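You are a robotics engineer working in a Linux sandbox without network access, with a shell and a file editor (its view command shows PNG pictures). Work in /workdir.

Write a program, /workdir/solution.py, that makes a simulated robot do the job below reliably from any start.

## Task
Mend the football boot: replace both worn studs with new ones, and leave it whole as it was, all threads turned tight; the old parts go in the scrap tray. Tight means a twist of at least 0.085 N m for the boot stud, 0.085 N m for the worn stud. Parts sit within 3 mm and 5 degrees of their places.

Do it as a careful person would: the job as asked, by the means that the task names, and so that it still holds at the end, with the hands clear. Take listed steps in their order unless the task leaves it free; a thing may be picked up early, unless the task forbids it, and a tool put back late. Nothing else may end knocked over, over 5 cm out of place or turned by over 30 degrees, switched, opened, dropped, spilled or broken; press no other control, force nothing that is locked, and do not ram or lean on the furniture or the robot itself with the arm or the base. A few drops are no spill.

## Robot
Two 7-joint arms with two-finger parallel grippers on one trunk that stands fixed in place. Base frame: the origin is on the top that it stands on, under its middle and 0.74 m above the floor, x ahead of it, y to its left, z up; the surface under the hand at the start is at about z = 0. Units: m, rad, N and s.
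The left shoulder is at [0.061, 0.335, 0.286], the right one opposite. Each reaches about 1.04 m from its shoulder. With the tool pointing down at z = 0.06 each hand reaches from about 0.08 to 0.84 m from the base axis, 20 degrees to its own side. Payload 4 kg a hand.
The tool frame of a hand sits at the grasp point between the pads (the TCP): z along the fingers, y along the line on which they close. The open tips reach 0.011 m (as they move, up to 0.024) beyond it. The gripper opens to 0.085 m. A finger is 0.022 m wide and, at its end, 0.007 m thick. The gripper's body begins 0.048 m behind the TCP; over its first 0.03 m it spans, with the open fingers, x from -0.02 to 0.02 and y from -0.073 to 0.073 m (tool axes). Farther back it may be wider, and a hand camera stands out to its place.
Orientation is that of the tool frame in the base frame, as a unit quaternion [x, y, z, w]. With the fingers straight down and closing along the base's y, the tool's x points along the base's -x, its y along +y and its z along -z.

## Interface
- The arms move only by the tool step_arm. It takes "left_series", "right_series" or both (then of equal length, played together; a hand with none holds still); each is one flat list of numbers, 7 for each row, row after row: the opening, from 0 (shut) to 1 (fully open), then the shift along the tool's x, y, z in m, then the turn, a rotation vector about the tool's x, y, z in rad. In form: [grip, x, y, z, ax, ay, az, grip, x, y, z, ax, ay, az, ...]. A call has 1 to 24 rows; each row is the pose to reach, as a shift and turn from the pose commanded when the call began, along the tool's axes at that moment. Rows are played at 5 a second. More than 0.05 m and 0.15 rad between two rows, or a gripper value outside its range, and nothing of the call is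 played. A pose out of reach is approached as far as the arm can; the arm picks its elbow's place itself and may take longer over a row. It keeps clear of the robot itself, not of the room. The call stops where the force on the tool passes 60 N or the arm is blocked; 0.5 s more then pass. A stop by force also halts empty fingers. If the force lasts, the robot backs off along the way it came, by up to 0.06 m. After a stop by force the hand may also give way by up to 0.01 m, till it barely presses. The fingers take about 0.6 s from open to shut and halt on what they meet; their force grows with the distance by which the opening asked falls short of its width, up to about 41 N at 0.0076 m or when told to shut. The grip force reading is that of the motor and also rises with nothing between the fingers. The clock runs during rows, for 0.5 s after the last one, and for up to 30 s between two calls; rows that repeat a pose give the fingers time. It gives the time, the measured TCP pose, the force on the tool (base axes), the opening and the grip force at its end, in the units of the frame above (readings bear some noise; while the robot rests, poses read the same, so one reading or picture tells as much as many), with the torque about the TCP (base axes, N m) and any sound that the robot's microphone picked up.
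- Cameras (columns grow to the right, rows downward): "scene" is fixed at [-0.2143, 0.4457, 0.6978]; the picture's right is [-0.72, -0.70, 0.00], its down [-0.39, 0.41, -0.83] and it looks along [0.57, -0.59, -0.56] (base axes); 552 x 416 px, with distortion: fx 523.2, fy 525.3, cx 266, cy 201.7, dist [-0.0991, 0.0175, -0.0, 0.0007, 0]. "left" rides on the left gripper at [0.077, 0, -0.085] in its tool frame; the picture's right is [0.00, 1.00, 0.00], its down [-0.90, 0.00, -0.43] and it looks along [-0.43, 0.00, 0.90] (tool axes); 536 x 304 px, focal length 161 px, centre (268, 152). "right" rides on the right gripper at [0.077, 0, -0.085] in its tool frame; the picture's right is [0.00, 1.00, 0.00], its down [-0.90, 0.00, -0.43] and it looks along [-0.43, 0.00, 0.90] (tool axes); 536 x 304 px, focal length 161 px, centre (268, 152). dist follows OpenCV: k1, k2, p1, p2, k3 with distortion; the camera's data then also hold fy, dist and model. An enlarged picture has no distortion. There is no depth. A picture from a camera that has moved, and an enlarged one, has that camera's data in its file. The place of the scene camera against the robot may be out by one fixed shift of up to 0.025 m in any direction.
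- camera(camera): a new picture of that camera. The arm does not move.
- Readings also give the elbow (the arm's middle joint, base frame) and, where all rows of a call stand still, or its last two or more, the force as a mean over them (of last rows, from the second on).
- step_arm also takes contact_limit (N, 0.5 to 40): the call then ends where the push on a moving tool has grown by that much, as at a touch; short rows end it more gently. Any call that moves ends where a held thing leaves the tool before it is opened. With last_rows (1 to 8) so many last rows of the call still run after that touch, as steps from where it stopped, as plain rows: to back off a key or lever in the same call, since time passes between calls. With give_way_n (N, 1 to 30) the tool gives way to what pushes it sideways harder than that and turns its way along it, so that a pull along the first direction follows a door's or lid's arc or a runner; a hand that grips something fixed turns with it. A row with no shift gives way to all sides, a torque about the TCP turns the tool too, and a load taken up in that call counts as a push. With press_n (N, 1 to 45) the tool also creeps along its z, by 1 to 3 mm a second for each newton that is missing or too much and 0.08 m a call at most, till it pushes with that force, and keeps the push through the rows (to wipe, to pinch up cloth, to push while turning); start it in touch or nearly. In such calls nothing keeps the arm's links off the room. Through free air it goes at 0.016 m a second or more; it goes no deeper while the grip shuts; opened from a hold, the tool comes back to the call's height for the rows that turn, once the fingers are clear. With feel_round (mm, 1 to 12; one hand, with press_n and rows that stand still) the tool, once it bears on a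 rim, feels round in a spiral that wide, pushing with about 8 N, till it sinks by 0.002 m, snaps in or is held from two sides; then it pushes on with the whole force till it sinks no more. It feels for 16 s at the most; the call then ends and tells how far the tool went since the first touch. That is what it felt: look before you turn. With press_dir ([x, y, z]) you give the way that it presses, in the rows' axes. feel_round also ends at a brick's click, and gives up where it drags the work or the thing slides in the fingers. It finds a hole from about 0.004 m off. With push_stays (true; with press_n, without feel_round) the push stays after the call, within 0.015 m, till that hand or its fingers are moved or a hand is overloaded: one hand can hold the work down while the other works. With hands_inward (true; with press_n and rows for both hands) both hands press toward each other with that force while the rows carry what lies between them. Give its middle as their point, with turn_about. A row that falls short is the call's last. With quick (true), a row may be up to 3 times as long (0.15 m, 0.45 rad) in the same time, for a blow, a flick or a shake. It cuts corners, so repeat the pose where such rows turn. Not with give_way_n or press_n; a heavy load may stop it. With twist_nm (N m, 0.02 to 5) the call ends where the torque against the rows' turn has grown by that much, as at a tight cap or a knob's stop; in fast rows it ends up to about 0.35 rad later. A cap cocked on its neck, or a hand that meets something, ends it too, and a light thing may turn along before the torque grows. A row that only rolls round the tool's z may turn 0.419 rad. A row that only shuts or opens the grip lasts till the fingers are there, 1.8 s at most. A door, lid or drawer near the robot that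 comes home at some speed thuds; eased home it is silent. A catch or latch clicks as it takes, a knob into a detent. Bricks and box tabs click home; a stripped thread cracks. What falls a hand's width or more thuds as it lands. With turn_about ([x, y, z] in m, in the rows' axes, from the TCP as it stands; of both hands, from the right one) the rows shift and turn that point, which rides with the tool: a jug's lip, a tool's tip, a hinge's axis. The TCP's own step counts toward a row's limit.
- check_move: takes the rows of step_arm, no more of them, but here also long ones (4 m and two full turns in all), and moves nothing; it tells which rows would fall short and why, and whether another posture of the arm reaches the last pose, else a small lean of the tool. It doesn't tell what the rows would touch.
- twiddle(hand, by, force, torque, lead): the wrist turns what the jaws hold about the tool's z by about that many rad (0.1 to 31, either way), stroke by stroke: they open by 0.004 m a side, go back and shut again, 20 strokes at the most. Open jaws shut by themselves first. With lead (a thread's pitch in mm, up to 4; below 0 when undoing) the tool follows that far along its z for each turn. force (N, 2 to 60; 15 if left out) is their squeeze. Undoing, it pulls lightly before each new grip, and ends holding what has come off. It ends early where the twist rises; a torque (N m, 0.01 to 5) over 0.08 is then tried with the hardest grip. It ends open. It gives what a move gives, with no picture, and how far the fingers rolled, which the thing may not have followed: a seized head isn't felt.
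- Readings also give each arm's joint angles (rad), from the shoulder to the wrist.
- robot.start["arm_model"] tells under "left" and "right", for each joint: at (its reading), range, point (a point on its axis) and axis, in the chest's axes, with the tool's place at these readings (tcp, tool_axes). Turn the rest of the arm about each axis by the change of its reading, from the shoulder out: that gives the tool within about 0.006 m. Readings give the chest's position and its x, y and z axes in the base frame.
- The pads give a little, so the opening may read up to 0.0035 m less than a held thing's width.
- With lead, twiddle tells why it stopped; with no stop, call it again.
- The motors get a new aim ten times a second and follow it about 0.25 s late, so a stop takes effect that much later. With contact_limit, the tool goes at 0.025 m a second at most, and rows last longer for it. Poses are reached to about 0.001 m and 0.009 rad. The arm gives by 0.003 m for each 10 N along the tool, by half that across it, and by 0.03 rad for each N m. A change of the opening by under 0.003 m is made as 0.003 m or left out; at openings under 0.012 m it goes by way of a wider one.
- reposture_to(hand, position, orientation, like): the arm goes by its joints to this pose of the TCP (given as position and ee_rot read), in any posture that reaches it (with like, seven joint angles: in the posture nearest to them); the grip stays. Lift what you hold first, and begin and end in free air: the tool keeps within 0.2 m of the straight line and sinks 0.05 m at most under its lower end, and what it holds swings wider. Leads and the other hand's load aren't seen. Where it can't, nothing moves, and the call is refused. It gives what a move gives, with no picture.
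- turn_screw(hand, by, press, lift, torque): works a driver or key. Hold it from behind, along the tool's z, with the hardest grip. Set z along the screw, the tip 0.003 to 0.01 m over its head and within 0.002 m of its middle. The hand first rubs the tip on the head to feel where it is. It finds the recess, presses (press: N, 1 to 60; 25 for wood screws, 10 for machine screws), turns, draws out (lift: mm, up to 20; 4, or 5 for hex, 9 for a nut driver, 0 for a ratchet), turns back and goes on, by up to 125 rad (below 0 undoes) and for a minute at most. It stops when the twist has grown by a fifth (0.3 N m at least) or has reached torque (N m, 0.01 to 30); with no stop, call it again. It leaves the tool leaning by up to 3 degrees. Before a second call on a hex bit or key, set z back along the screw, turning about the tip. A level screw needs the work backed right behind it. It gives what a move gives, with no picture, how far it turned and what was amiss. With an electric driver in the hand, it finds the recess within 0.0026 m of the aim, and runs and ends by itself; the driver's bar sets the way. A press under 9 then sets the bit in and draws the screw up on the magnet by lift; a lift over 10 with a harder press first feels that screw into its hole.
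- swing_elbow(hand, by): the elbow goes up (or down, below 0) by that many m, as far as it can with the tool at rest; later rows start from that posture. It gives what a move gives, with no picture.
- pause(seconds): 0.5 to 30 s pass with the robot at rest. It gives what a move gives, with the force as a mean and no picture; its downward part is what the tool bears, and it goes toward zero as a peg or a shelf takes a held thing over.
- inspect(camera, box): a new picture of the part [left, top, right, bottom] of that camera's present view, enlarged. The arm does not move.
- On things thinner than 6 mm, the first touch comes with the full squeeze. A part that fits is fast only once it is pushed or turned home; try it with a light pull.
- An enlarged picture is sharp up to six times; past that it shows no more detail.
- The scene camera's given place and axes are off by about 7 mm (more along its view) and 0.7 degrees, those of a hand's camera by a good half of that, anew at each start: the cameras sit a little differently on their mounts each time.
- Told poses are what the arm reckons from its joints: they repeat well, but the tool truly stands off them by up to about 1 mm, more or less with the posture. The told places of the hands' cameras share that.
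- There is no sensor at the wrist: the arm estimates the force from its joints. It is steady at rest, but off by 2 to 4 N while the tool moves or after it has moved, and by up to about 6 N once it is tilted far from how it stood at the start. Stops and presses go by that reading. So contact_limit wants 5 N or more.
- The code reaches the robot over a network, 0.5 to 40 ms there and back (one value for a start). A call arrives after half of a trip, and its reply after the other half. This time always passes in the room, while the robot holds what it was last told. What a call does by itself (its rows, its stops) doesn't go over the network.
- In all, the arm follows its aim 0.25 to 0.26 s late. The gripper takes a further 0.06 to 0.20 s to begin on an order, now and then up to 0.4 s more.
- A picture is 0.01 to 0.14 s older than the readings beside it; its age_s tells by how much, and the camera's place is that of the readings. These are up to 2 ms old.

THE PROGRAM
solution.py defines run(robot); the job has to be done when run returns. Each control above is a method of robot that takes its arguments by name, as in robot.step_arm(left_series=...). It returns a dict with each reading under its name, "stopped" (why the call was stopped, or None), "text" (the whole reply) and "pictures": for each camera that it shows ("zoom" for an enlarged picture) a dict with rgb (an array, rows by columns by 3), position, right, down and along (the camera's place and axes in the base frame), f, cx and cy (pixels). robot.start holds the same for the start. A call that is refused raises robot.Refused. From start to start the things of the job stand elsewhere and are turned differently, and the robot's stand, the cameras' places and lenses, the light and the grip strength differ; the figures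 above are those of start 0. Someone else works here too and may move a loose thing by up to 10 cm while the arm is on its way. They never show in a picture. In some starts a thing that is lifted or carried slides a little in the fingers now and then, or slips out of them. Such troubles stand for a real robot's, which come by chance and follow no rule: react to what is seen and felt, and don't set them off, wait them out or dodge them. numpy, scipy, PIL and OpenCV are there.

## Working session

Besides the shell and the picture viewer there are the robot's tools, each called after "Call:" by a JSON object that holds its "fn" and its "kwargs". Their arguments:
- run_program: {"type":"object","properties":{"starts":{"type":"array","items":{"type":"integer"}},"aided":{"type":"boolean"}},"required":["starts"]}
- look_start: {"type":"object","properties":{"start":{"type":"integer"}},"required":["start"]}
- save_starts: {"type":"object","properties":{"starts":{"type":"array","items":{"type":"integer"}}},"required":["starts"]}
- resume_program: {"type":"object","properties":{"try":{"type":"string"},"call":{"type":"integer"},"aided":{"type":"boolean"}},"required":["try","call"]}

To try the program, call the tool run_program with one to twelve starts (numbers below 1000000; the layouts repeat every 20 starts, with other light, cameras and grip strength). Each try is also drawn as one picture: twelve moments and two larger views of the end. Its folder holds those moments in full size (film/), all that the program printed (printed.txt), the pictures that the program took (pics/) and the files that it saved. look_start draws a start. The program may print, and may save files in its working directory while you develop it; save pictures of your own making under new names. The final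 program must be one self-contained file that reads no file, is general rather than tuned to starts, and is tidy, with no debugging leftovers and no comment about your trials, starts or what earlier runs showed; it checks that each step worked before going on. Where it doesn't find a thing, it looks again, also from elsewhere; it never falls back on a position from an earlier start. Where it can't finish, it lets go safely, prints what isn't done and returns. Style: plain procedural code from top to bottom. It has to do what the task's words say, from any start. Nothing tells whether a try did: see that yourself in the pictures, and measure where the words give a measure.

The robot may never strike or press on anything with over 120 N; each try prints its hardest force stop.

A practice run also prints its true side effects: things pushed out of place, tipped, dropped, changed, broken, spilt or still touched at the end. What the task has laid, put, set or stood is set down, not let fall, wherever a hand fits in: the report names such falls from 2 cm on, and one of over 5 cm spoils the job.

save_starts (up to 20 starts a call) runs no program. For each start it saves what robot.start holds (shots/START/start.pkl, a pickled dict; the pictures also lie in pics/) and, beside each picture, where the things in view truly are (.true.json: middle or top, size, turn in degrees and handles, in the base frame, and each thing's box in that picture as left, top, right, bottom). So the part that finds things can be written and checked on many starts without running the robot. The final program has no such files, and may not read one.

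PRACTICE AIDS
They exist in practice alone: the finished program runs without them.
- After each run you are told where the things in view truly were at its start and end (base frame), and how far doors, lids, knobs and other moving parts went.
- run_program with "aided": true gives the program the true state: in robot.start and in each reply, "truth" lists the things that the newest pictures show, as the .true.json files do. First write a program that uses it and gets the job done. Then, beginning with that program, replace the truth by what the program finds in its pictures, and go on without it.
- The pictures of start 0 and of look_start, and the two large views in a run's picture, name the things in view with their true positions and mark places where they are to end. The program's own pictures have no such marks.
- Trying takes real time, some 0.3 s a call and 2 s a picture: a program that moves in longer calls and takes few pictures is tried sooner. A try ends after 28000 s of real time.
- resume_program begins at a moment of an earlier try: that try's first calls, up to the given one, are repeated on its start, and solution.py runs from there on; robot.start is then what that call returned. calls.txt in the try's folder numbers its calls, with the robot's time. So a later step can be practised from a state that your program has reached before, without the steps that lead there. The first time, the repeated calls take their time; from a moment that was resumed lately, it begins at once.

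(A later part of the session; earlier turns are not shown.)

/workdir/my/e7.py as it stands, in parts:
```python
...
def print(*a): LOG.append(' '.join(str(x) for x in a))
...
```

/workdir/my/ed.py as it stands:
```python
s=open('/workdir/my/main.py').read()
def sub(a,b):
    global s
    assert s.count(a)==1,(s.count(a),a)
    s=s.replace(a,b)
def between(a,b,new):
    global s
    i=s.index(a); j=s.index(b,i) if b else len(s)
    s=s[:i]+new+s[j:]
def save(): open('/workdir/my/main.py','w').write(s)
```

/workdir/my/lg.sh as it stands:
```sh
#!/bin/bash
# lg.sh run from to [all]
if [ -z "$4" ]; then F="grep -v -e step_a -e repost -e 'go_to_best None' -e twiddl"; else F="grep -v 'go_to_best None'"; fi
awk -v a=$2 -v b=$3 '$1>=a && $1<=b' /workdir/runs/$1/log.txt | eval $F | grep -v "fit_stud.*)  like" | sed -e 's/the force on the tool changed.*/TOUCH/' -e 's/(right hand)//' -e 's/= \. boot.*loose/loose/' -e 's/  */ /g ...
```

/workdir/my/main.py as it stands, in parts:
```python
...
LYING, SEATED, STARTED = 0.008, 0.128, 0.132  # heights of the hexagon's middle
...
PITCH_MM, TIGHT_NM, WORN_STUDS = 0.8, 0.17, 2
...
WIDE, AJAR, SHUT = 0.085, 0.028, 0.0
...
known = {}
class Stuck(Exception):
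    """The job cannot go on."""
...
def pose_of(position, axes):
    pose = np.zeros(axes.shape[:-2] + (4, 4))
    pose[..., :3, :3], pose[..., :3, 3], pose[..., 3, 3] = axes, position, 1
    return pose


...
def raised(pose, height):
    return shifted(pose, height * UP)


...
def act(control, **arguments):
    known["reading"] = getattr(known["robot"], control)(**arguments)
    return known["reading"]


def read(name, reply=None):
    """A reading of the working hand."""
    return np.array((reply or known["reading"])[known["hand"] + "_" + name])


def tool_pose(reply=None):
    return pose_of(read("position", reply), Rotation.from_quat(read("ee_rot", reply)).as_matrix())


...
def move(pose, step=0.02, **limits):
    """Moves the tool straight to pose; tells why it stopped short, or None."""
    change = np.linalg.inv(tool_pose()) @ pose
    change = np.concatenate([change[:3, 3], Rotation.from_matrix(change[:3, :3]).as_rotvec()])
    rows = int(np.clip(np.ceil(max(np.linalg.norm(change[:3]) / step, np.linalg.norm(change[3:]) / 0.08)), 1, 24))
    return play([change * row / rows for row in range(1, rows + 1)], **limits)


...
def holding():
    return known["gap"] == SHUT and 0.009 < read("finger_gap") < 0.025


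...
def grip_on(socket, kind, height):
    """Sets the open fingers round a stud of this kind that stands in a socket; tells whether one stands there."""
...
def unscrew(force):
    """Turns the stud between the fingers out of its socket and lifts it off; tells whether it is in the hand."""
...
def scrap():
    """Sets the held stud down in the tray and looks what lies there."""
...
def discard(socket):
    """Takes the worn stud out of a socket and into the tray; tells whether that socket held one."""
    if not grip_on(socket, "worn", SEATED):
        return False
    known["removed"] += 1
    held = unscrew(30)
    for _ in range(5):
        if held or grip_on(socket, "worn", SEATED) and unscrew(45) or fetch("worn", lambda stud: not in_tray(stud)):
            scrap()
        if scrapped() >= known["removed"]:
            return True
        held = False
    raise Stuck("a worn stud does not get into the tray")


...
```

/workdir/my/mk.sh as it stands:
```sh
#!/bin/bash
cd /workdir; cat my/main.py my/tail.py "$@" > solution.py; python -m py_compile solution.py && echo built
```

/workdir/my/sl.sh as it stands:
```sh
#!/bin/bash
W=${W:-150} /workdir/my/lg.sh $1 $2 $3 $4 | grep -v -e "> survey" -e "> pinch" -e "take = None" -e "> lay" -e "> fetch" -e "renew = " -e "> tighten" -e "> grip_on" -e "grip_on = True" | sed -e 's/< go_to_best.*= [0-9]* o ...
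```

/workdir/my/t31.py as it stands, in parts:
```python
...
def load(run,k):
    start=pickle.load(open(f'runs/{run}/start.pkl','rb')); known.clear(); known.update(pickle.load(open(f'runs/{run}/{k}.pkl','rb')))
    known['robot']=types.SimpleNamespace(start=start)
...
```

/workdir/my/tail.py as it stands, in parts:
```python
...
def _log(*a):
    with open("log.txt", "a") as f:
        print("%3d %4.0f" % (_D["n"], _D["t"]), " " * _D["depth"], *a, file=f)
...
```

```bash
cd /workdir; grep -n "held thing left\|hold nothing\|shut on nothing\|passed its limit\|was blocked" runs/0[123]*/log.txt | cut -c1-170; f=$(grep -l "held thing left" runs/0[123]*/log.txt); grep -B12 -A25 "held thing left" $f | cut -c1-170
```

```text
runs/015_start10/log.txt:531:436 1341    - step_a 284.9 165.7 148.2 g16.1 F [-0.5, -1.5, -3.5]  stopped in row 2 (right hand): the arm was blocked; the commanded pose is 
runs/015_start10/log.txt:534:437 1344     - repost 284.9 165.5 149.0 g16.1 F [-2.6, -1.9, -4.1]  stopped (right hand): the arm was blocked; the commanded pose is now the 
runs/015_start10/log.txt:535:438 1345     - repost 295.2 192.3 175.1 g0.0 F [0.0, -0.2, 3.6]  stopped (right hand): the held thing left the tool; the commanded pose is no
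runs/017_start31/log.txt:117: 93  487     - step_a 230.5 -111.8 34.9 g0.0 F [-1.0, 0.9, -1.9]  stopped in row 1 (right hand): the force on the tool passed its limit at 60
runs/017_start39/log.txt:133:104  531      - repost 726.4 -204.2 441.8 g27.7 F [-6.5, -1.6, 0.9]  stopped (right hand): the force on the tool passed its limit at 68 N (th
runs/021_start31/log.txt:56: 48   89    - step_a 230.4 -111.6 40.1 g4.6 F [-1.7, 0.4, 14.8]  stopped in row 1 (right hand): the force on the tool passed its limit at 60 N
runs/030_start73/log.txt:40: 30  210    - twiddl 334.1 -27.5 163.3 g0.0 F [-0.7, 1.9, -0.3] -2.496  the grip shut on nothing
runs/030_start73/log.txt:41: 31  212    - twiddl 334.1 -27.5 163.3 g0.0 F [-0.6, 2.0, -0.5] 0.0  the jaws are shut, and hold nothing
runs/030_start73/log.txt:42: 32  214    - twiddl 334.1 -27.5 163.3 g0.0 F [-0.7, 2.0, -0.4] 0.0  the jaws are shut, and hold nothing
runs/031_start70/log.txt:40: 30  202    - twiddl 282.0 153.8 162.5 g0.0 F [-0.1, 0.8, 0.4] 0.0  the grip shut on nothing
runs/031_start70/log.txt:41: 31  204    - twiddl 282.1 154.2 162.5 g0.0 F [-0.1, 1.2, -0.3] 0.0  the jaws are shut, and hold nothing
runs/031_start70/log.txt:42: 32  206    - twiddl 282.1 154.2 162.5 g0.0 F [-0.1, 1.3, -0.3] 0.0  the jaws are shut, and hold nothing
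runs/031_start70/log.txt:84: 61  449    - twiddl 334.2 21.7 163.1 g0.0 F [-0.3, 0.1, 0.5] -1.658  the grip shut on nothing
runs/031_start70/log.txt:85: 62  451    - twiddl 334.3 21.7 163.1 g0.0 F [-0.2, -0.1, 0.3] 0.0  the jaws are shut, and hold nothing
runs/031_start70/log.txt:86: 63  453    - twiddl 334.3 21.7 163.1 g0.0 F [-0.1, -0.1, 0.4] 0.0  the jaws are shut, and hold nothing
428 1323    - step_a 274.9 163.2 147.6 g16.1 F [-1.2, -0.7, -2.8]  stopped in row 5 (right hand): the force on the tool changed by as much as was asked; the commanded pos
429 1326    - step_a 285.2 166.3 147.4 g16.1 F [-5.6, -4.6, 4.2]  
430 1328    - step_a 285.2 166.3 147.4 g16.1 F [-4.1, -2.5, -9.2]  
431 1330    - step_a 282.8 166.0 147.7 g16.1 F [-1.1, 0.0, -2.3]  stopped in row 4 (right hand): the force on the tool changed by as much as was asked; the commanded pose
432 1332    - step_a 275.1 162.9 147.9 g16.1 F [-0.4, 9.5, -12.2]  
433 1334    - step_a 275.0 162.9 147.8 g16.1 F [-2.1, -0.3, -1.8]  stopped in row 9 (right hand): the force on the tool changed by as much as was asked; the commanded pos
434 1337    - step_a 285.0 165.6 147.8 g16.1 F [-5.4, -4.3, 4.1]  
435 1339    - step_a 285.0 165.6 147.8 g16.1 F [-3.9, -2.3, -7.4]  
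436 1341    - step_a 284.9 165.7 148.2 g16.1 F [-0.5, -1.5, -3.5]  stopped in row 2 (right hand): the arm was blocked; the commanded pose is now the measured one
436 1341   < start_thread = False 
436 1341   > lay_in_the_open
437 1344     - repost 284.9 165.5 149.0 g16.1 F [-2.6, -1.9, -4.1]  stopped (right hand): the arm was blocked; the commanded pose is now the measured one
438 1345     - repost 295.2 192.3 175.1 g0.0 F [0.0, -0.2, 3.6]  stopped (right hand): the held thing left the tool; the commanded pose is now the measured one
439 1347     - repost 298.1 185.3 304.4 g0.0 F [1.2, 0.2, -0.7]  
440 1350     - repost 391.5 25.2 287.2 g0.0 F [-2.3, -0.3, -1.5]  
441 1354     - repost 447.0 -99.3 333.6 g0.0 F [-0.5, 0.5, -1.5]  
442 1356     - repost 446.3 -99.0 72.8 g0.0 F [-0.1, 0.3, -1.4]  
442 1356    < go_to_best [0.1200 -0.4200 0.0080] . = 402 of 552 room 16 tool P(424.2 -15.5 23.1 h-75 l30) q [-0.1  1.  -0.   1.8 -1.1  1.2  2.8]
442 1356   < lay_in_the_open = [0.4200 -0.0000 0.0080] 
442 1356   > fetch new .
442 1356    > survey . new 0.025
443 1358     - step_a 447.2 -99.2 73.2 g84.8 F [-1.2, 0.9, -1.8]  
444 1359      - repost 446.4 -99.6 153.6 g84.8 F [0.2, 0.7, -1.1]  
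445 1361      - repost 279.8 -55.7 231.9 g84.8 F [-0.3, -0.4, -1.2]  
446 1364      - repost 230.1 -80.2 340.1 g84.8 F [-0.5, -0.3, -2.2]  
446 1364     < go_to_best None = 0 of 1 room 133 tool P(230.0 -80.0 340.0 h-0 l85) q [ 0.9 -0.  -0.1  1.8  0.1  1.3  2.1]
448 1364     < fit_stud new [0.2520 0.0460 0.0240] = (P(251.3 45.4 24.0 h76 l-52),0.380)  like 0.95 0.03
449 1364     < fit_stud new [0.2520 0.1680 0.0240] = (P(246.9 167.9 24.0 h128 l-52),0.438)  like 0.96 0.06
450 1364     < fit_stud new [0.5140 0.1280 0.0080] = (P(516.4 116.7 8.0 h38 l-0),0.341)  like 0.78 0.10
451 1364     < fit_stud new [0.5140 -0.2980 0.0080] = (P(517.0 -287.5 8.0 h-42 l-0),0.359)  like 0.77 0.11
452 1364     < fit_stud new [0.2520 0.0700 0.0240] = (P(249.9 62.9 24.0 h86 l-52),0.330)  like 0.99 0.04
453 1372      - repost 250.2 100.2 339.8 g84.8 F [-1.7, 0.0, -0.5]  
453 1372     < go_to_best None = 0 of 1 room 121 tool P(250.0 100.0 340.0 h-80 l82) q [ 1.2  0.5 -0.   1.1  0.1  1.7  0.5]
455 1372     < fit_stud new [0.2560 0.0780 0.0240] = (P(251.9 86.8 24.0 h-90 l-0),0.287)  like 0.98 0.03
456 1372     < fit_stud new [0.5060 -0.1860 0.0080] = (P(502.5 -188.1 8.0 h-66 l-0),0.375)  like 0.93 0.07
457 1372     < fit_stud new [0.2400 0.1280 0.0080] = (P(237.9 117.6 8.0 h-90 l-0),0.320)  like 0.49 0.02
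458 1372     < fit_stud new [0.5220 -0.2080 0.0080] = (P(532.2 -205.1 8.0 h38 l-0),0.308)  like 0.74 0.11
459 1379      - repost 370.1 -60.1 340.2 g84.8 F [0.2, 0.3, -1.3]  
```

```bash
cd /workdir; sed -n 28,62p runs/031_start70/log.txt | cut -c1-170; echo; sed -n 78,104p runs/031_start70/log.txt | cut -c1-170; echo;  sed -n 30,58p runs/030_start73/log.txt | cut -c1-170; grep -h "twiddl" runs/03[01]*/log.txt | grep "come off" | awk '{print $7,$8,$13}' | tr '\n' ';'
```

```text
 21   41   > grip_on [0.2790 0.1560 0.1280] worn 0.128
 22   48    - step_a 279.2 156.3 351.6 g28.0 F [-0.9, 0.2, 0.2]   
 23   52     - repost 279.2 155.6 199.5 g28.0 F [-1.6, 1.4, 0.1]   
 23   52    < go_to_best [0.2790 0.1560 0.1280] = 11 of 24 room 17 tool P(279.0 156.0 149.5 h-15 l90) q [ 1.1  0.6 -0.1  1.3  0.   1.2  1.7]
 24   52    < fit_stud worn [0.2790 0.1560 0.1280] = (P(281.5 155.2 128.0 h30 l-90),0.730) TRUE worn [0.283, 0.154, 0.127] y180.0 t0 like 0.02 0.92
 25   53    - step_a 282.0 155.3 169.0 g28.0 F [-1.1, 0.8, -0.2]   
 26   54    - step_a 280.7 155.0 152.6 g28.0 F [0.4, 0.9, -0.2]   
 27   55    - step_a 281.9 155.8 149.7 g28.0 F [-0.3, -0.4, 0.0]   
 27   55   < grip_on = True 
 27   55   > unscrew 30
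 28  118    - twiddl 282.4 154.6 152.7 g26.9 F [-0.3, 0.2, 1.0] -11.188  
 29  186    - twiddl 282.8 153.6 156.5 g24.3 F [-0.4, 0.3, -0.3] -12.566  
 30  202    - twiddl 282.0 153.8 162.5 g0.0 F [-0.1, 0.8, 0.4] 0.0  the grip shut on nothing
 31  204    - twiddl 282.1 154.2 162.5 g0.0 F [-0.1, 1.2, -0.3] 0.0  the jaws are shut, and hold nothing
 32  206    - twiddl 282.1 154.2 162.5 g0.0 F [-0.1, 1.3, -0.3] 0.0  the jaws are shut, and hold nothing
 33  209    - step_a 282.1 154.4 213.4 g28.0 F [-0.1, 0.5, 0.1]   
 33  209   < unscrew = False 
 33  209   > grip_on [0.2815 0.1552 0.1280] worn 0.128
 34  213     - repost 281.7 155.2 200.0 g28.0 F [-0.2, -0.2, 0.3]   
 34  213    < go_to_best [0.2815 0.1552 0.1280] = 1 of 24 room 15 tool P(281.5 155.2 149.5 h-165 l90) q [ 1.2  0.6  0.   1.3 -0.   1.2 -0.9]
 35  213    < fit_stud worn [0.2815 0.1552 0.1280] = (P(280.0 154.8 128.0 h56 l-90),0.751) TRUE worn [0.283, 0.154, 0.13] y85.0 t0 like 0.01 0.88
 36  214    - step_a 279.8 154.5 168.3 g28.0 F [0.7, -0.9, -0.4]   
 37  215    - step_a 279.8 154.3 152.7 g28.0 F [-0.3, 0.3, 0.1]   
 38  216    - step_a 280.3 155.6 149.9 g28.0 F [-0.5, 0.7, -0.5]   
 38  216   < grip_on = True 
 38  216   > unscrew 45
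 39  260    - twiddl 283.1 154.6 157.4 g16.0 F [-0.1, 0.1, 0.4] -10.647  it has come off its thread and is still held
 40  263    - step_a 282.5 154.4 207.5 g16.0 F [-1.0, -0.3, -0.2]   
 40  263   < unscrew = True 
 40  263   > scrap
 41  265     - repost 192.8 137.5 143.9 g16.0 F [-0.3, 0.6, -0.3]   
 42  267     - repost 168.9 136.0 135.2 g16.0 F [-0.3, 0.3, -0.3]   
 42  267    < go_to_best None . = 124 of 288 room 7 tool P(168.7 135.8 34.9 h30 l90) q [ 1.3  0.6 -0.   1.6  0.   0.9  2.3]
 44  272    - step_a 168.2 135.8 43.0 g16.0 F [-0.8, -0.7, -0.4]   
 45  275    - step_a 168.6 135.7 33.2 g16.0 F [-0.2, 0.2, 1.3]   stopped in row 13 (right hand): the force on the tool changed by as much as was asked; the commanded pose

 57  290    - step_a 334.0 23.8 151.7 g27.5 F [0.4, 0.5, 0.2]   
 58  291    - step_a 333.3 23.0 149.5 g27.5 F [-1.1, -0.4, 0.2]   
 58  291   < grip_on = True 
 58  291   > unscrew 30
 59  354    - twiddl 334.3 22.1 152.9 g26.9 F [-1.2, 0.6, -0.2] -11.188  
 60  421    - twiddl 334.7 21.6 155.9 g24.8 F [1.7, 0.3, -0.6] -12.566  
 61  449    - twiddl 334.2 21.7 163.1 g0.0 F [-0.3, 0.1, 0.5] -1.658  the grip shut on nothing
 62  451    - twiddl 334.3 21.7 163.1 g0.0 F [-0.2, -0.1, 0.3] 0.0  the jaws are shut, and hold nothing
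 63  453    - twiddl 334.3 21.7 163.1 g0.0 F [-0.1, -0.1, 0.4] 0.0  the jaws are shut, and hold nothing
 64  456    - step_a 334.7 21.2 213.4 g28.0 F [-0.4, -0.3, -1.0]   
 64  456   < unscrew = False 
 64  456   > grip_on [0.3336 0.0236 0.1280] worn 0.128
 65  459     - repost 333.6 23.9 200.4 g28.0 F [-1.3, 0.1, 0.5]   
 65  459    < go_to_best [0.3336 0.0236 0.1280] = 6 of 24 room 28 tool P(333.6 23.6 149.5 h-90 l90) q [ 0.9  0.4 -0.   1.7  0.   1.   0.7]
 66  459    < fit_stud worn [0.3336 0.0236 0.1280] = (P(333.5 21.8 128.0 h40 l-90),0.734) TRUE worn [0.335, 0.022, 0.13] y-172.0 t0 like 0.03 0.96
 67  460    - step_a 333.3 21.1 168.4 g28.0 F [-0.5, -0.4, -0.8]   
 68  461    - step_a 333.4 22.1 152.5 g28.0 F [-0.6, -0.6, 0.7]   
 69  463    - step_a 333.2 21.8 149.5 g28.0 F [-0.2, -0.1, -0.6]   
 69  463   < grip_on = True 
 69  463   > unscrew 45
 70  489    - twiddl 333.8 21.9 156.8 g17.9 F [0.0, 0.4, 0.2] -6.283  it has come off its thread and is still held
 71  492    - step_a 334.4 21.7 206.7 g17.9 F [0.2, -0.6, -0.1]   
 71  492   < unscrew = True 
 71  492   > scrap
 72  493     - repost 334.4 22.2 286.5 g17.9 F [-1.4, 0.1, -1.0]   
 73  496     - repost 215.2 98.6 170.2 g17.9 F [-0.1, 0.3, 0.2]   
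 74  498     - repost 170.9 183.8 134.4 g17.9 F [0.5, 0.2, -0.4]   

 23   48     - repost 332.9 -28.0 199.7 g28.0 F [-1.2, 1.8, -1.0]   
 23   48    < go_to_best [0.3330 -0.0280 0.1280] = 11 of 24 room 17 tool P(333.0 -28.0 149.5 h-15 l90) q [ 0.8  0.3 -0.   1.8  0.   1.   2. ]
 24   48    < fit_stud worn [0.3330 -0.0280 0.1280] = (P(333.6 -28.4 128.0 h30 l-90),0.763) TRUE worn [0.335, -0.028, 0.127] y180.0 t0 like 0.03 0.99
 25   50    - step_a 333.9 -28.5 168.7 g28.0 F [-1.2, 0.9, -0.4]   
 26   51    - step_a 333.5 -28.6 152.7 g28.0 F [-1.6, 1.6, -0.3]   
 27   52    - step_a 333.6 -28.6 149.2 g28.0 F [-0.8, 0.3, -0.5]   
 27   52   < grip_on = True 
 27   52   > unscrew 30
 28  114    - twiddl 334.8 -27.4 153.1 g26.7 F [-1.3, 0.0, -1.3] -11.188  
 29  182    - twiddl 334.9 -27.6 156.5 g24.4 F [-1.4, 0.6, -1.1] -12.566  
 30  210    - twiddl 334.1 -27.5 163.3 g0.0 F [-0.7, 1.9, -0.3] -2.496  the grip shut on nothing
 31  212    - twiddl 334.1 -27.5 163.3 g0.0 F [-0.6, 2.0, -0.5] 0.0  the jaws are shut, and hold nothing
 32  214    - twiddl 334.1 -27.5 163.3 g0.0 F [-0.7, 2.0, -0.4] 0.0  the jaws are shut, and hold nothing
 33  217    - step_a 334.1 -27.3 212.6 g28.0 F [-1.9, -0.5, -1.2]   
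 33  217   < unscrew = False 
 33  217   > grip_on [0.3336 -0.0284 0.1280] worn 0.128
 34  220     - repost 332.9 -38.9 226.3 g28.0 F [-1.0, 1.0, -1.2]   
 35  222     - repost 333.4 -28.6 279.9 g28.0 F [-1.6, 1.0, -1.3]   
 36  223     - repost 333.3 -28.6 199.1 g28.0 F [-1.0, 0.1, 0.6]   
 36  223    < go_to_best [0.3336 -0.0284 0.1280] = 7 of 24 room 25 tool P(333.6 -28.4 149.5 h-75 l90) q [ 0.8  0.4 -0.   1.8  0.   1.   1. ]
 37  223    < fit_stud worn [0.3336 -0.0284 0.1280] = (P(334.2 -29.2 128.0 h16 l-90),0.737) TRUE worn [0.335, -0.028, 0.131] y-133.0 t0 like 0.04 0.98
 38  224    - step_a 334.7 -29.3 169.7 g28.0 F [-0.3, 0.8, 0.4]   
 39  226    - step_a 334.4 -29.1 152.5 g28.0 F [-1.1, 1.4, -0.9]   
 40  227    - step_a 334.3 -29.0 150.0 g28.0 F [-1.0, 0.8, 0.9]   
 40  227   < grip_on = True 
 40  227   > unscrew 45
 41  252    - twiddl 334.6 -27.7 156.2 g16.0 F [0.0, -0.2, -2.5] -5.934  it has come off its thread and is still held
 42  255    - step_a 334.7 -28.1 206.6 g16.0 F [-0.4, 0.0, -2.7]   
 42  255   < unscrew = True 
161.4 g16.0 -9.425;160.0 g16.0 -6.283;159.4 g16.0 -9.425;159.7 g16.0 -6.283;160.7 g16.1 -12.566;161.3 g16.1 -9.425;158.6 g16.0 -9.425;156.1 g16.0 -9.425;159.2 g16.0 -9.425;160.4 g16.0 -9.425;156.2 g16.0 -5.934;162.5 g16.0 -9.425;160.2 g18.5 -6.283;160.3 g16.0 -6.283;158.2 g18.4 -6.458;160.9 g16.0 -9.425;158.5 g15.9 -9.425;160.0 g15.9 -6.283;160.4 g15.9 -9.425;160.7 g15.9 -6.283;159.9 g16.0 -9.425;160.2 g16.0 -9.425;157.4 g16.0 -10.647;156.8 g17.9 -6.283;160.0 g16.0 -9.425;160.2 g16.0 -9.425;160.4 g15.9 -9.425;159.3 g15.9 -9.425;158.2 g16.0 -9.425;158.4 g16.0 -6.283;159.0 g16.0 -9.425;157.7 g16.0 -6.283;160.8 g16.0 -6.283;159.0 g18.4 -9.425;159.1 g18.5 -6.283;159.4 g16.0 -9.425;
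```

```bash
cd /workdir; python - <<'E'
exec(open('my/ed.py').read())
between('def unscrew(force):','def scrap():','''def unscrew(force):
    """Turns the stud between the fingers out of its socket and lifts it off; tells whether it is in the hand."""
    grip = tool_pose()
    for risen in (0.0015, 0.003, 0.0035, 0.004, 0.004):
        stopped = act("twiddle", hand="right", by=-20, force=force, lead=-PITCH_MM * 1.15)["stopped"] or ""
        if "come off" in stopped:
            known["gap"] = SHUT
        if "come off" in stopped or "nothing" in stopped:
            break
        move(raised(grip, risen), 0.002, contact_limit=8)
    move(raised(tool_pose(), 0.05), 0.004, contact_limit=15)
    return holding()


''')
save()
E
cat > my/x6.py <<'E'
def _test(socket):
    for other in known["sockets"][2:]:
        if grip_on(other, "new", SEATED):
            for _ in range(2):
                r = act("twiddle", hand="right", by=3, force=15, lead=PITCH_MM, torque=0.11)
                print(np.round(other, 3), r["fingers rolled"], r["stopped"], r["right_torque"])
            move(raised(tool_pose(), 0.05))
    raise Stuck("test")
renew = _test
E
my/mk.sh my/x6.py
```

```text
built
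```

Call:
{"fn": "run_program", "kwargs": {"starts": [70,73], "aided": true}}

```text
start 70: the program ran to its end; ended at 603 s after 109 calls; force stops 0; side effects: none; picture: runs/032_start70/film.png
truly, at the start (base frame, m): boot stud middle [0.426, -0.077, 0.008], turned 120.0 degrees; boot stud middle [0.321, 0.154, 0.13], turned 180.0 degrees; boot stud middle [0.274, 0.022, 0.13], turned 180.0 degrees; boot stud middle [0.407, 0.11, 0.008], turned -84.0 degrees; boot stud middle [0.273, -0.031, 0.13], turned 180.0 degrees; boot stud middle [0.331, -0.031, 0.13], turned 180.0 degrees; worn stud middle [0.283, 0.154, 0.127], turned 180.0 degrees; worn stud middle [0.335, 0.022, 0.127], turned 180.0 degrees; scrap tin top [0.186, 0.162, 0.004], turned -95.0 degrees; stud holder middle [0.285, -0.165, 0.011], turned -90.0 degrees; scrap tray middle [0.186, 0.162, 0.014], turned -95.0 degrees; stud chart middle [0.634, 0.003, 0.133], turned -89.0 degrees
truly, at the end (base frame, m): boot stud middle [0.426, -0.077, 0.008], turned 120.0 degrees; boot stud middle [0.321, 0.154, 0.13], turned 180.0 degrees; boot stud middle [0.274, 0.022, 0.13], turned 180.0 degrees; boot stud middle [0.407, 0.11, 0.008], turned -84.0 degrees; boot stud middle [0.273, -0.031, 0.13], turned 180.0 degrees; boot stud middle [0.331, -0.031, 0.13], turned 180.0 degrees; worn stud middle [0.171, 0.138, 0.013], turned -151.0 degrees; worn stud middle [0.171, 0.185, 0.013], turned -90.0 degrees; scrap tin top [0.186, 0.162, 0.004], turned -95.0 degrees; stud holder middle [0.285, -0.165, 0.011], turned -90.0 degrees; scrap tray middle [0.186, 0.162, 0.014], turned -95.0 degrees; stud chart middle [0.634, 0.003, 0.133], turned -89.0 degrees
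[0.272 0.024 0.128] 0.017 the twist at the wrist rose to the torque asked for [0.02, -0.1, 0.04]
[0.272 0.024 0.128] 0.017 the twist at the wrist rose to the torque asked for [0.09, 0.02, 0.05]
[ 0.329 -0.029  0.128] 0.035 the twist at the wrist rose to the torque asked for [0.01, 0.15, 0.23]
[ 0.329 -0.029  0.128] 0.0 the twist at the wrist rose to the torque asked for [-0.06, -0.02, 0.22]
[0.32  0.156 0.128] 0.035 the twist at the wrist rose to the torque asked for [-0.02, 0.0, 0.17]
[0.32  0.156 0.128] 0.017 the twist at the wrist rose to the torque asked for [0.05, 0.09, 0.22]
[ 0.271 -0.029  0.128] 0.209 the twist at the wrist rose to the torque asked for [0.22, 0.18, 0.09]
[ 0.271 -0.029  0.128] 0.017 the twist at the wrist rose to the torque asked for [-0.15, -0.01, 0.22]
Not done, as test: 0 worn stud(s) not seen in the tray, 2 new not fitted.

start 73: the program ran to its end; ended at 591 s after 104 calls; force stops 0; side effects: none; picture: runs/032_start73/film.png
truly, at the start (base frame, m): boot stud middle [0.387, -0.178, 0.008], turned -13.0 degrees; boot stud middle [0.321, 0.104, 0.13], turned 180.0 degrees; boot stud middle [0.274, -0.028, 0.13], turned 180.0 degrees; boot stud middle [0.25, -0.122, 0.008], turned 81.0 degrees; boot stud middle [0.273, -0.081, 0.13], turned 180.0 degrees; boot stud middle [0.331, -0.081, 0.13], turned 180.0 degrees; worn stud middle [0.283, 0.104, 0.127], turned 180.0 degrees; worn stud middle [0.335, -0.028, 0.127], turned 180.0 degrees; scrap tin top [0.318, 0.198, 0.004], turned 1.0 degrees; scrap tray middle [0.318, 0.198, 0.014], turned 1.0 degrees; stud chart middle [0.581, -0.102, 0.133], turned -100.0 degrees; stud holder middle [0.285, -0.215, 0.011], turned -90.0 degrees
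truly, at the end (base frame, m): boot stud middle [0.387, -0.178, 0.008], turned -13.0 degrees; boot stud middle [0.321, 0.104, 0.13], turned -178.0 degrees; boot stud middle [0.274, -0.028, 0.13], turned 180.0 degrees; boot stud middle [0.25, -0.122, 0.008], turned 81.0 degrees; boot stud middle [0.273, -0.081, 0.13], turned -180.0 degrees; boot stud middle [0.331, -0.081, 0.13], turned -178.0 degrees; worn stud middle [0.291, 0.209, 0.013], turned -129.0 degrees; worn stud middle [0.339, 0.21, 0.013], turned -170.0 degrees; scrap tin top [0.318, 0.198, 0.004], turned 1.0 degrees; stud holder middle [0.285, -0.215, 0.011], turned -90.0 degrees; scrap tray middle [0.318, 0.198, 0.014], turned 1.0 degrees; stud chart middle [0.581, -0.102, 0.133], turned -100.0 degrees
[ 0.329 -0.081  0.128] 0.035 the twist at the wrist rose to the torque asked for [-0.14, -0.12, 0.02]
[ 0.329 -0.081  0.128] 0.017 the twist at the wrist rose to the torque asked for [-0.16, -0.11, -0.06]
[0.32  0.104 0.128] 0.017 the twist at the wrist rose to the torque asked for [-0.15, -0.28, -0.07]
[0.32  0.104 0.128] 0.017 the twist at the wrist rose to the torque asked for [-0.15, -0.23, 0.06]
[ 0.271 -0.081  0.128] 0.035 the twist at the wrist rose to the torque asked for [-0.23, -0.22, 0.01]
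[ 0.271 -0.081  0.128] 0.0 the twist at the wrist rose to the torque asked for [-0.15, -0.43, 0.08]
[ 0.272 -0.028  0.128] 0.0 the twist at the wrist rose to the torque asked for [-0.14, -0.12, -0.08]
[ 0.272 -0.028  0.128] 0.0 the twist at the wrist rose to the torque asked for [-0.16, -0.51, -0.09]
Not done, as test: 0 worn stud(s) not seen in the tray, 2 new not fitted.
```

```bash
cd /workdir; for r in runs/032_*; do awk '/> unscrew/,/< unscrew/' $r/log.txt | cut -c1-130; done; grep -h -i "sound\|heard" runs/03[01]*/log.txt | head; python - <<'E'
import pickle
d=pickle.load(open('/workdir/runs/031_start70/k021_grip_on.pkl','rb')); print(d['reading'].keys())
E
grep -i -h -o "crack[a-z]*\|thud[a-z]*\|click[a-z]*" runs/03[01]*/calls.txt | sort | uniq -c; sed -n 28,31p runs/031_start70/calls.txt | cut -c1-250
```

```text
 27   55   > unscrew 30
 28  117    - twiddl 282.5 153.9 152.8 g26.9 F [0.0, -0.4, 0.4] -11.188  
 29  122    - step_a 281.3 155.4 152.0 g26.9 F [-0.2, 0.7, 0.1]   
 30  174    - twiddl 282.5 156.5 162.0 g0.0 F [0.7, 0.6, 0.3] -8.029  the grip shut on nothing
 31  178    - step_a 282.6 156.4 212.0 g28.0 F [-1.2, 0.6, -1.1]   
 31  178   < unscrew = False 
 36  185   > unscrew 45
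 37  244    - twiddl 282.9 154.0 157.4 g16.0 F [-0.7, -0.7, 0.0] -13.788  it has come off its thread and is still held
 38  248    - step_a 282.8 154.0 207.8 g16.0 F [-1.6, -0.3, -0.5]   
 38  248   < unscrew = True 
 57  277   > unscrew 30
 58  339    - twiddl 334.2 22.4 152.3 g26.9 F [0.3, -0.5, 0.0] -11.188  
 59  344    - step_a 333.3 23.2 151.0 g26.9 F [0.3, -1.0, -0.1]   
 60  414    - twiddl 334.2 22.7 155.6 g26.9 F [-0.9, 0.5, 0.0] -14.312  
 61  419    - step_a 333.2 23.6 153.0 g26.9 F [-0.4, 0.1, 0.5]   
 62  456    - twiddl 334.4 22.4 161.1 g16.0 F [0.9, 0.2, -0.4] -8.029  it has come off its thread and is still held
 63  459    - step_a 334.3 22.4 210.7 g16.0 F [-0.3, 0.3, -0.1]   
 63  459   < unscrew = True 
 27   54   > unscrew 30
 28  116    - twiddl 335.0 -28.4 152.7 g26.7 F [-1.4, 1.1, -1.7] -11.188  
 29  121    - step_a 333.9 -28.4 151.6 g26.7 F [-3.2, 0.3, -0.5]   
 30  191    - twiddl 334.3 -28.3 155.5 g26.7 F [-0.6, -0.2, 0.1] -14.312  
 31  196    - step_a 334.5 -28.1 153.3 g26.7 F [-2.7, -0.3, -1.9]   
 32  232    - twiddl 334.8 -27.6 160.9 g18.1 F [-0.7, 0.6, -2.3] -8.029  it has come off its thread and is still held
 33  235    - step_a 334.7 -27.9 210.2 g18.1 F [-0.6, 0.6, -2.7]   
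 33  235   < unscrew = True 
 52  267   > unscrew 30
 53  329    - twiddl 282.7 103.9 151.9 g26.7 F [-2.8, 0.2, -2.5] -11.188  
 54  334    - step_a 281.9 103.2 151.4 g26.7 F [-2.7, -0.7, -1.4]   
 55  403    - twiddl 282.5 104.6 155.6 g27.2 F [-1.4, 1.1, -1.6] -14.312  
 56  408    - step_a 282.2 103.0 153.2 g27.2 F [-2.1, 1.9, -0.6]   
 57  445    - twiddl 282.1 103.6 159.8 g18.1 F [-0.5, 0.5, -1.8] -8.029  it has come off its thread and is still held
 58  448    - step_a 282.4 103.8 210.2 g18.1 F [-1.3, 1.1, -1.3]   
 58  448   < unscrew = True 
dict_keys(['stopped', 'text', 'time', 'left_position', 'left_ee_rot', 'left_force', 'left_torque', 'left_finger_gap', 'left_gripper_force', 'left_joint angles', 'left_elbow', 'right_position', 'right_ee_rot', 'right_force', 'right_torque', 'right_finger_gap', 'right_gripper_force', 'right_joint angles', 'right_elbow', "right joints allow a turn about the tool's z of", 'chest position', 'chest axes', 'truth', 'pictures'])
28 118.0 s twiddle
29 186.4 s twiddle
30 201.5 s twiddle
31 203.5 s twiddle
```

```bash
cd /workdir; python - <<'E'
exec(open('my/ed.py').read())
sub('def unscrew(force):','def unscrew():')
sub('by=-20, force=force,','by=-20, force=45,')
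sub('held = unscrew(30)','held = unscrew()')
sub('and unscrew(45) or','and unscrew() or')
sub('            unscrew(30)\n','            unscrew()\n')
save()
E
cat > my/x7.py <<'E'
_F = {"scrap": 0, "thread": 0, "drop": None}
def _drop():
    _log("FAULT drop")
    known["robot"].step_arm(right_series=[0.4, 0, 0, 0, 0, 0, 0] * 2 + [0.0, 0, 0, 0, 0, 0, 0] * 3)
_swing0, _scrap0, _thread0 = swing, scrap, start_thread
def swing(j):
    r = _swing0(j)
    if _F["drop"]:
        _F["drop"] = None; _drop(); act("pause", seconds=0.5); return "the held thing left the tool"
    return r
def scrap():
    _F["scrap"] += 1
    odd = int(abs(known["robot"].start["right_position"][0]) * 1e4) % 2
    if _F["scrap"] == 1:
        _log("FAULT tray"); known["places"]["tray"] = known["places"]["tray"] + [0.05, -0.05 if odd else 0.05, 0]
    if _F["scrap"] == 2:
        if odd: _drop()
        else: _F["drop"] = True
    return _scrap0()
def start_thread(socket):
    _F["thread"] += 1
    if _F["thread"] == 1:
        _log("FAULT held"); known["held"] = pose_of(known["held"][:3, 3] + [0.003, 0, -0.002], Rotation.from_euler("y", 0.1).as_matrix() @ known["held"][:3, :3])
    if _F["thread"] == 2: _F["drop"] = True
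    return _thread0(socket)
E
my/mk.sh my/x7.py
```

```text
built
```

Call:
{"fn": "run_program", "kwargs": {"starts": [89,90,85,95,98,82], "aided": true}}

```text
start 89: the program ran to its end; ended at 1653 s after 572 calls; force stops 0; side effects: none; picture: runs/033_start89/film.png
truly, at the start (base frame, m): boot stud middle [0.385, -0.154, 0.008], turned 31.0 degrees; boot stud middle [0.322, 0.154, 0.13], turned 180.0 degrees; boot stud middle [0.274, 0.022, 0.13], turned 180.0 degrees; boot stud middle [0.232, 0.124, 0.008], turned 81.0 degrees; boot stud middle [0.273, -0.031, 0.13], turned 180.0 degrees; boot stud middle [0.331, -0.031, 0.13], turned 180.0 degrees; worn stud middle [0.283, 0.154, 0.127], turned 180.0 degrees; worn stud middle [0.335, 0.022, 0.127], turned 180.0 degrees; scrap tin top [0.275, 0.295, 0.004], turned -90.0 degrees; scrap tray middle [0.275, 0.295, 0.014], turned -90.0 degrees; stud chart middle [0.581, -0.049, 0.133], turned -100.0 degrees; stud holder middle [0.285, -0.165, 0.011], turned -90.0 degrees
truly, at the end (base frame, m): boot stud middle [0.28, 0.002, 0.008], turned 12.0 degrees; boot stud middle [0.322, 0.154, 0.13], turned 180.0 degrees; boot stud middle [0.274, 0.022, 0.13], turned 180.0 degrees; boot stud middle [0.283, 0.154, 0.13], turned 124.0 degrees; boot stud middle [0.273, -0.031, 0.13], turned 180.0 degrees; boot stud middle [0.331, -0.031, 0.13], turned 180.0 degrees; worn stud middle [0.264, 0.268, 0.013], turned -60.0 degrees; worn stud middle [0.263, 0.317, 0.013], turned 30.0 degrees; scrap tin top [0.275, 0.295, 0.004], turned -90.0 degrees; stud holder middle [0.285, -0.165, 0.011], turned -90.0 degrees
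Not done, as no loose new stud can be found and taken: 0 worn stud(s) not seen in the tray, 1 new not fitted.

start 90: the program ran to its end; ended at 1283 s after 323 calls; force stops 1, the hardest at 68 N; side effects: none; picture: runs/033_start90/film.png
truly, at the start (base frame, m): boot stud middle [0.426, -0.077, 0.008], turned 120.0 degrees; boot stud middle [0.321, 0.154, 0.13], turned 180.0 degrees; boot stud middle [0.274, 0.022, 0.13], turned 180.0 degrees; boot stud middle [0.407, 0.11, 0.008], turned -84.0 degrees; boot stud middle [0.273, -0.031, 0.13], turned 180.0 degrees; boot stud middle [0.331, -0.031, 0.13], turned 180.0 degrees; worn stud middle [0.283, 0.154, 0.127], turned 180.0 degrees; worn stud middle [0.335, 0.022, 0.127], turned 180.0 degrees; scrap tin top [0.186, 0.162, 0.004], turned -95.0 degrees; stud holder middle [0.285, -0.165, 0.011], turned -90.0 degrees; scrap tray middle [0.186, 0.162, 0.014], turned -95.0 degrees; stud chart middle [0.634, 0.003, 0.133], turned -89.0 degrees
truly, at the end (base frame, m): boot stud middle [0.335, 0.022, 0.13], turned 80.0 degrees; boot stud middle [0.321, 0.154, 0.13], turned 180.0 degrees; boot stud middle [0.274, 0.022, 0.13], turned 180.0 degrees; boot stud middle [0.283, 0.154, 0.13], turned -130.0 degrees; boot stud middle [0.273, -0.031, 0.13], turned 180.0 degrees; boot stud middle [0.331, -0.031, 0.13], turned 180.0 degrees; worn stud middle [0.172, 0.137, 0.013], turned 149.0 degrees; worn stud middle [0.198, 0.183, 0.013], turned 74.0 degrees; scrap tin top [0.186, 0.162, 0.004], turned -95.0 degrees; scrap tray middle [0.186, 0.162, 0.014], turned -95.0 degrees; stud holder middle [0.285, -0.165, 0.011], turned -90.0 degrees; stud chart middle [0.634, 0.003, 0.133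], turned -89.0 degrees

start 85: the program ran to its end; ended at 1402 s after 375 calls; force stops 0; side effects: none; picture: runs/033_start85/film.png
truly, at the start (base frame, m): boot stud middle [0.131, -0.034, 0.008], turned -78.0 degrees; boot stud middle [0.271, 0.004, 0.13], turned 180.0 degrees; boot stud middle [0.224, -0.128, 0.13], turned 180.0 degrees; boot stud middle [0.368, -0.266, 0.008], turned 103.0 degrees; boot stud middle [0.223, -0.181, 0.13], turned 180.0 degrees; boot stud middle [0.281, -0.181, 0.13], turned 180.0 degrees; worn stud middle [0.233, 0.004, 0.127], turned 180.0 degrees; worn stud middle [0.285, -0.128, 0.127], turned 180.0 degrees; scrap tin top [0.376, -0.014, 0.004], turned -74.0 degrees; stud chart middle [0.603, -0.031, 0.133], turned -95.0 degrees; stud holder middle [0.235, -0.315, 0.011], turned -90.0 degrees; scrap tray middle [0.376, -0.014, 0.014], turned -74.0 degrees
truly, at the end (base frame, m): boot stud middle [0.285, -0.128, 0.13], turned 151.0 degrees; boot stud middle [0.271, 0.004, 0.13], turned 180.0 degrees; boot stud middle [0.224, -0.128, 0.13], turned 180.0 degrees; boot stud middle [0.233, 0.004, 0.13], turned 158.0 degrees; boot stud middle [0.223, -0.181, 0.13], turned 180.0 degrees; boot stud middle [0.281, -0.181, 0.13], turned 180.0 degrees; worn stud middle [0.37, -0.042, 0.013], turned 30.0 degrees; worn stud middle [0.379, 0.011, 0.012], turned -31.0 degrees; scrap tin top [0.376, -0.014, 0.004], turned -74.0 degrees; scrap tray middle [0.376, -0.014, 0.014], turned -74.0 degrees; stud holder middle [0.235, -0.315, 0.011], turned -90.0 degrees; stud chart middle [0.603, -0.031, 0.133], turned -95.0 degrees

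start 95: the program ran to its end; ended at 1475 s after 479 calls; force stops 0; side effects: none; picture: runs/033_start95/film.png
truly, at the start (base frame, m): boot stud middle [0.28, -0.103, 0.008], turned -54.0 degrees; boot stud middle [0.271, 0.154, 0.13], turned 180.0 degrees; boot stud middle [0.224, 0.022, 0.13], turned 180.0 degrees; boot stud middle [0.326, -0.196, 0.008], turned 148.0 degrees; boot stud middle [0.223, -0.031, 0.13], turned 180.0 degrees; boot stud middle [0.281, -0.031, 0.13], turned 180.0 degrees; worn stud middle [0.233, 0.154, 0.127], turned 180.0 degrees; worn stud middle [0.285, 0.022, 0.127], turned 180.0 degrees; scrap tin top [0.119, 0.078, 0.004], turned 89.0 degrees; stud chart middle [0.539, 0.003, 0.133], turned -86.0 degrees; stud holder middle [0.235, -0.165, 0.011], turned -90.0 degrees
truly, at the end (base frame, m): 
Not done, as no loose new stud can be found and taken: 0 worn stud(s) not seen in the tray, 1 new not fitted.

start 98: the program ran to its end; ended at 1507 s after 418 calls; force stops 0; side effects: none; picture: runs/033_start98/film.png
truly, at the start (base frame, m): boot stud middle [0.361, -0.131, 0.008], turned 128.0 degrees; boot stud middle [0.322, 0.104, 0.13], turned 180.0 degrees; boot stud middle [0.274, -0.028, 0.13], turned 180.0 degrees; boot stud middle [0.372, -0.225, 0.008], turned 12.0 degrees; boot stud middle [0.273, -0.081, 0.13], turned 180.0 degrees; boot stud middle [0.331, -0.081, 0.13], turned 180.0 degrees; worn stud middle [0.283, 0.104, 0.127], turned 180.0 degrees; worn stud middle [0.335, -0.028, 0.127], turned 180.0 degrees; scrap tin top [0.176, 0.037, 0.004], turned 108.0 degrees; stud holder middle [0.285, -0.215, 0.011], turned -90.0 degrees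; stud chart middle [0.601, -0.012, 0.133], turned -103.0 degrees; scrap tray middle [0.176, 0.037, 0.014], turned 108.0 degrees
truly, at the end (base frame, m): boot stud middle [0.335, -0.028, 0.13], turned 117.0 degrees; boot stud middle [0.322, 0.104, 0.13], turned 180.0 degrees; boot stud middle [0.274, -0.028, 0.13], turned 180.0 degrees; boot stud middle [0.283, 0.104, 0.13], turned -6.0 degrees; boot stud middle [0.273, -0.081, 0.13], turned 180.0 degrees; boot stud middle [0.331, -0.081, 0.13], turned 180.0 degrees; worn stud middle [0.176, 0.065, 0.013], turned -62.0 degrees; worn stud middle [0.18, 0.017, 0.013], turned -13.0 degrees; scrap tin top [0.176, 0.037, 0.004], turned 108.0 degrees; scrap tray middle [0.176, 0.037, 0.014], turned 108.0 degrees; stud chart middle [0.601, -0.012, 0.133], turned -103.0 degrees; stud holder middle [0.285, -0.215, 0.011], turned -90.0 degrees

start 82: the program ran to its end; ended at 1439 s after 391 calls; force stops 0; side effects: none; picture: runs/033_start82/film.png
truly, at the start (base frame, m): boot stud middle [0.36, -0.208, 0.008], turned 45.0 degrees; boot stud middle [0.271, 0.004, 0.13], turned 180.0 degrees; boot stud middle [0.224, -0.128, 0.13], turned 180.0 degrees; boot stud middle [0.122, -0.258, 0.008], turned -53.0 degrees; boot stud middle [0.223, -0.181, 0.13], turned 180.0 degrees; boot stud middle [0.281, -0.181, 0.13], turned 180.0 degrees; worn stud middle [0.233, 0.004, 0.127], turned 180.0 degrees; worn stud middle [0.285, -0.128, 0.127], turned 180.0 degrees; scrap tin top [0.225, 0.145, 0.004], turned -90.0 degrees; stud chart middle [0.555, -0.099, 0.133], turned -92.0 degrees; stud holder middle [0.235, -0.315, 0.011], turned -90.0 degrees; scrap tray middle [0.225, 0.145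, 0.014], turned -90.0 degrees
truly, at the end (base frame, m): boot stud middle [0.233, 0.004, 0.13], turned 79.0 degrees; boot stud middle [0.271, 0.004, 0.13], turned 180.0 degrees; boot stud middle [0.224, -0.128, 0.13], turned 180.0 degrees; boot stud middle [0.285, -0.128, 0.13], turned -161.0 degrees; boot stud middle [0.223, -0.181, 0.13], turned 180.0 degrees; boot stud middle [0.281, -0.181, 0.13], turned 180.0 degrees; worn stud middle [0.215, 0.169, 0.013], turned -91.0 degrees; scrap tin top [0.225, 0.145, 0.004], turned -90.0 degrees; stud chart middle [0.555, -0.099, 0.133], turned -92.0 degrees; stud holder middle [0.235, -0.315, 0.011], turned -90.0 degrees; scrap tray middle [0.225, 0.145, 0.014], turned -90.0 degrees
```

```bash
cd /workdir; echo == 90; grep -B14 -A8 "passed its limit" runs/033_start90/log.txt | cut -c1-170; echo == 82; my/sl.sh 033_start82 25 175 | cut -c1-150 | head -60
```

```text
== 90
 76  304  > discard [0.2830 0.1520 0.1280]
 76  304   > grip_on [0.2830 0.1520 0.1280] worn 0.128
 77  308     - repost 283.2 151.7 200.1 g28.3 F [-1.8, -1.0, -0.4]   
 77  308    < go_to_best [0.2830 0.1520 0.1280] = 1 of 24 room 17 tool P(283.0 152.0 149.5 h-165 l90) q [ 1.1  0.6 -0.   1.4 -0.   1.2 -0.9]
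 78  308    < fit_stud worn [0.2830 0.1520 0.1280] = (P(283.6 152.9 128.0 h32 l-90),0.794) TRUE worn [0.283, 0.154, 0.127] y180.0 t0 like 0.03 0.94
 79  309    - step_a 282.7 153.0 168.6 g28.3 F [-0.7, 0.9, -0.4]   
 80  310    - step_a 283.9 152.7 152.7 g28.3 F [-0.3, -0.8, -0.9]   
 81  311    - step_a 283.7 152.7 149.7 g28.3 F [-0.3, -0.8, -1.5]   
 81  311   < grip_on = True 
 81  311   > unscrew
 82  381    - twiddl 283.7 153.8 152.0 g26.8 F [0.6, 0.0, -0.5] -13.806  
 83  383    - step_a 282.6 152.1 151.4 g26.8 F [0.0, -1.5, -0.8]   
 84  453    - twiddl 283.4 154.1 154.6 g26.8 F [-0.4, -1.5, -1.7] -12.217  
 85  455    - step_a 283.1 152.6 154.4 g26.8 F [0.1, -0.7, -1.2]   
 86  465    - twiddl 298.5 134.8 142.9 g0.0 F [0.2, -1.2, -0.7] 0.0  the force on the tool passed its limit at 68 N (the readings are from after the stop); the commanded 
 87  466    - step_a 294.5 134.3 143.5 g28.1 F [-2.4, -2.6, -0.2]   stopped in row 2 (right hand): the force on the tool changed by as much as was asked; the commanded po
 88  468    - twiddl 295.6 135.0 143.2 g0.0 F [-0.2, -0.6, -0.8] 0.0  the jaws are shut, and hold nothing
 89  471    - step_a 295.0 134.1 193.5 g28.1 F [-0.2, -0.3, -0.1]   
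 89  471   < unscrew = False 
 89  471   > grip_on [0.2836 0.1529 0.1280] worn 0.128
 90  472     - repost 295.0 134.5 274.5 g28.1 F [0.4, 0.2, 0.0]   
 91  475     - repost 225.7 130.1 189.7 g28.1 F [-2.0, -1.0, -0.6]   
 92  477     - repost 283.3 153.2 199.7 g28.1 F [-0.4, -0.9, -1.7]   
== 82
 27 55 > unscrew
 33 250 < unscrew = True 
 33 250 FAULT tray
 33 250 > scrap
 64 286 < survey loose P(287.9 -337.1 30.0 h94 l-0)
 74 311 F(P(241.6 119.9 12.0 h150 l-90),0.696) TRUE worn [0.242, 0.119, 0.013] y60.0 t0
 78 311 < scrap = None 
 78 311 < discard = True 
 78 311 > discard [0.2850 -0.1280 0.1280]
 80 320 G room 17 tool P(285.0 -128.0 149.5 h-180 l90) q [ 0.7 0.1 0. 2.1 -0. 0.9 -0.7]
 81 320 F(P(285.2 -126.8 128.0 h30 l-90),0.783) TRUE worn [0.285, -0.128, 0.127] y180.0 t0
 84 323 > unscrew
 90 504 < unscrew = True 
 90 504 > scrap
 91 505 FAULT drop
 93 508 - pause 284.6 -128.6 289.7 g0.0 F [0.5, -1.1, -0.8] 
102 518 < scrap = None 
105 527 G room 26 tool P(285.2 -126.8 149.5 h-90 l90) q [ 0.7 0.1 -0. 2.1 -0. 0.9 0.8]
106 527 F(P(285.1 -129.6 128.0 h16 l-90),0.724) TRUE worn [0.285, -0.128, 0.131] y-133.0 t0
109 531 > unscrew
111 545 < unscrew = True 
111 545 > scrap
123 569 F(P(214.9 169.2 12.0 h178 l-90),0.707) TRUE worn [0.215, 0.169, 0.013] y-91.0 t0
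126 569 < scrap = None 
126 569 < discard = True 
126 569 > renew [0.2336 0.0042 0.1280]
130 578 F(P(123.9 -256.5 8.0 h36 l-0),0.559) TRUE boot [0.122, -0.258, 0.008] y-53.0 t90
131 578 F(P(358.9 -206.4 8.0 h134 l-0),0.396) TRUE boot [0.36, -0.208, 0.008] y45.0 t90
135 585 F(P(358.2 -207.4 8.0 h136 l-0),0.589) TRUE boot [0.36, -0.208, 0.008] y45.0 t90
142 596 < survey loose P(123.9 -256.5 8.0 h36 l-0) P(358.2 -207.4 8.0 h136 l-0) P(287.9 -337.1 30.0 h94 l-0) P(241.6 119.9 12.0 h150 l-90) P(214.9 169
142 596 > take P(358.2 -207.4 8.0 h136 l-0) new
144 605 G room 23 tool P(363.0 -212.0 26.5 h136 l85) q [ 0.3 0.4 -0. 2.1 -0.1 0.7 -1. ]
145 605 F(P(358.1 -204.9 8.0 h136 l-0),0.675) TRUE boot [0.36, -0.208, 0.008] y45.0 t90
148 610 F(P(358.0 -204.7 8.0 h134 l-0),0.686) TRUE boot [0.36, -0.208, 0.008] y45.0 t90
151 616 < pinch = None held P(-4.3 -0.0 19.0 h0 l5)
156 632 G room 26 tool P(378.1 10.3 24.5 h100 l45) q [ 1.2 1.2 0. 0.8 0.4 1.8 -2.6]
161 646 < lay_in_the_open = P(380.0 -0.0 8.0 h100 l-50) 
162 646 F(P(381.2 0.9 8.0 h98 l-54),0.679) TRUE boot [0.381, -0.001, 0.01] y10.0 t35
162 646 > take P(381.2 0.9 8.0 h98 l-54) new
165 655 G room 21 tool P(382.5 -8.6 27.0 h98 l55) q [ 0.2 0.6 -0. 2.1 -1.1 0.7 -0.8]
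166 655 F(P(381.1 1.5 8.0 h102 l-54),0.751) TRUE boot [0.381, -0.001, 0.01] y10.0 t35
169 660 F(P(381.0 2.0 8.0 h100 l-54),0.684) TRUE boot [0.381, -0.001, 0.01] y10.0 t35
172 666 < pinch = None held P(2.7 0.0 21.1 h-1 l89)
174 671 < fetch = True 
174 671 FAULT held
174 671 > start_thread [0.2336 0.0042 0.1280]
```

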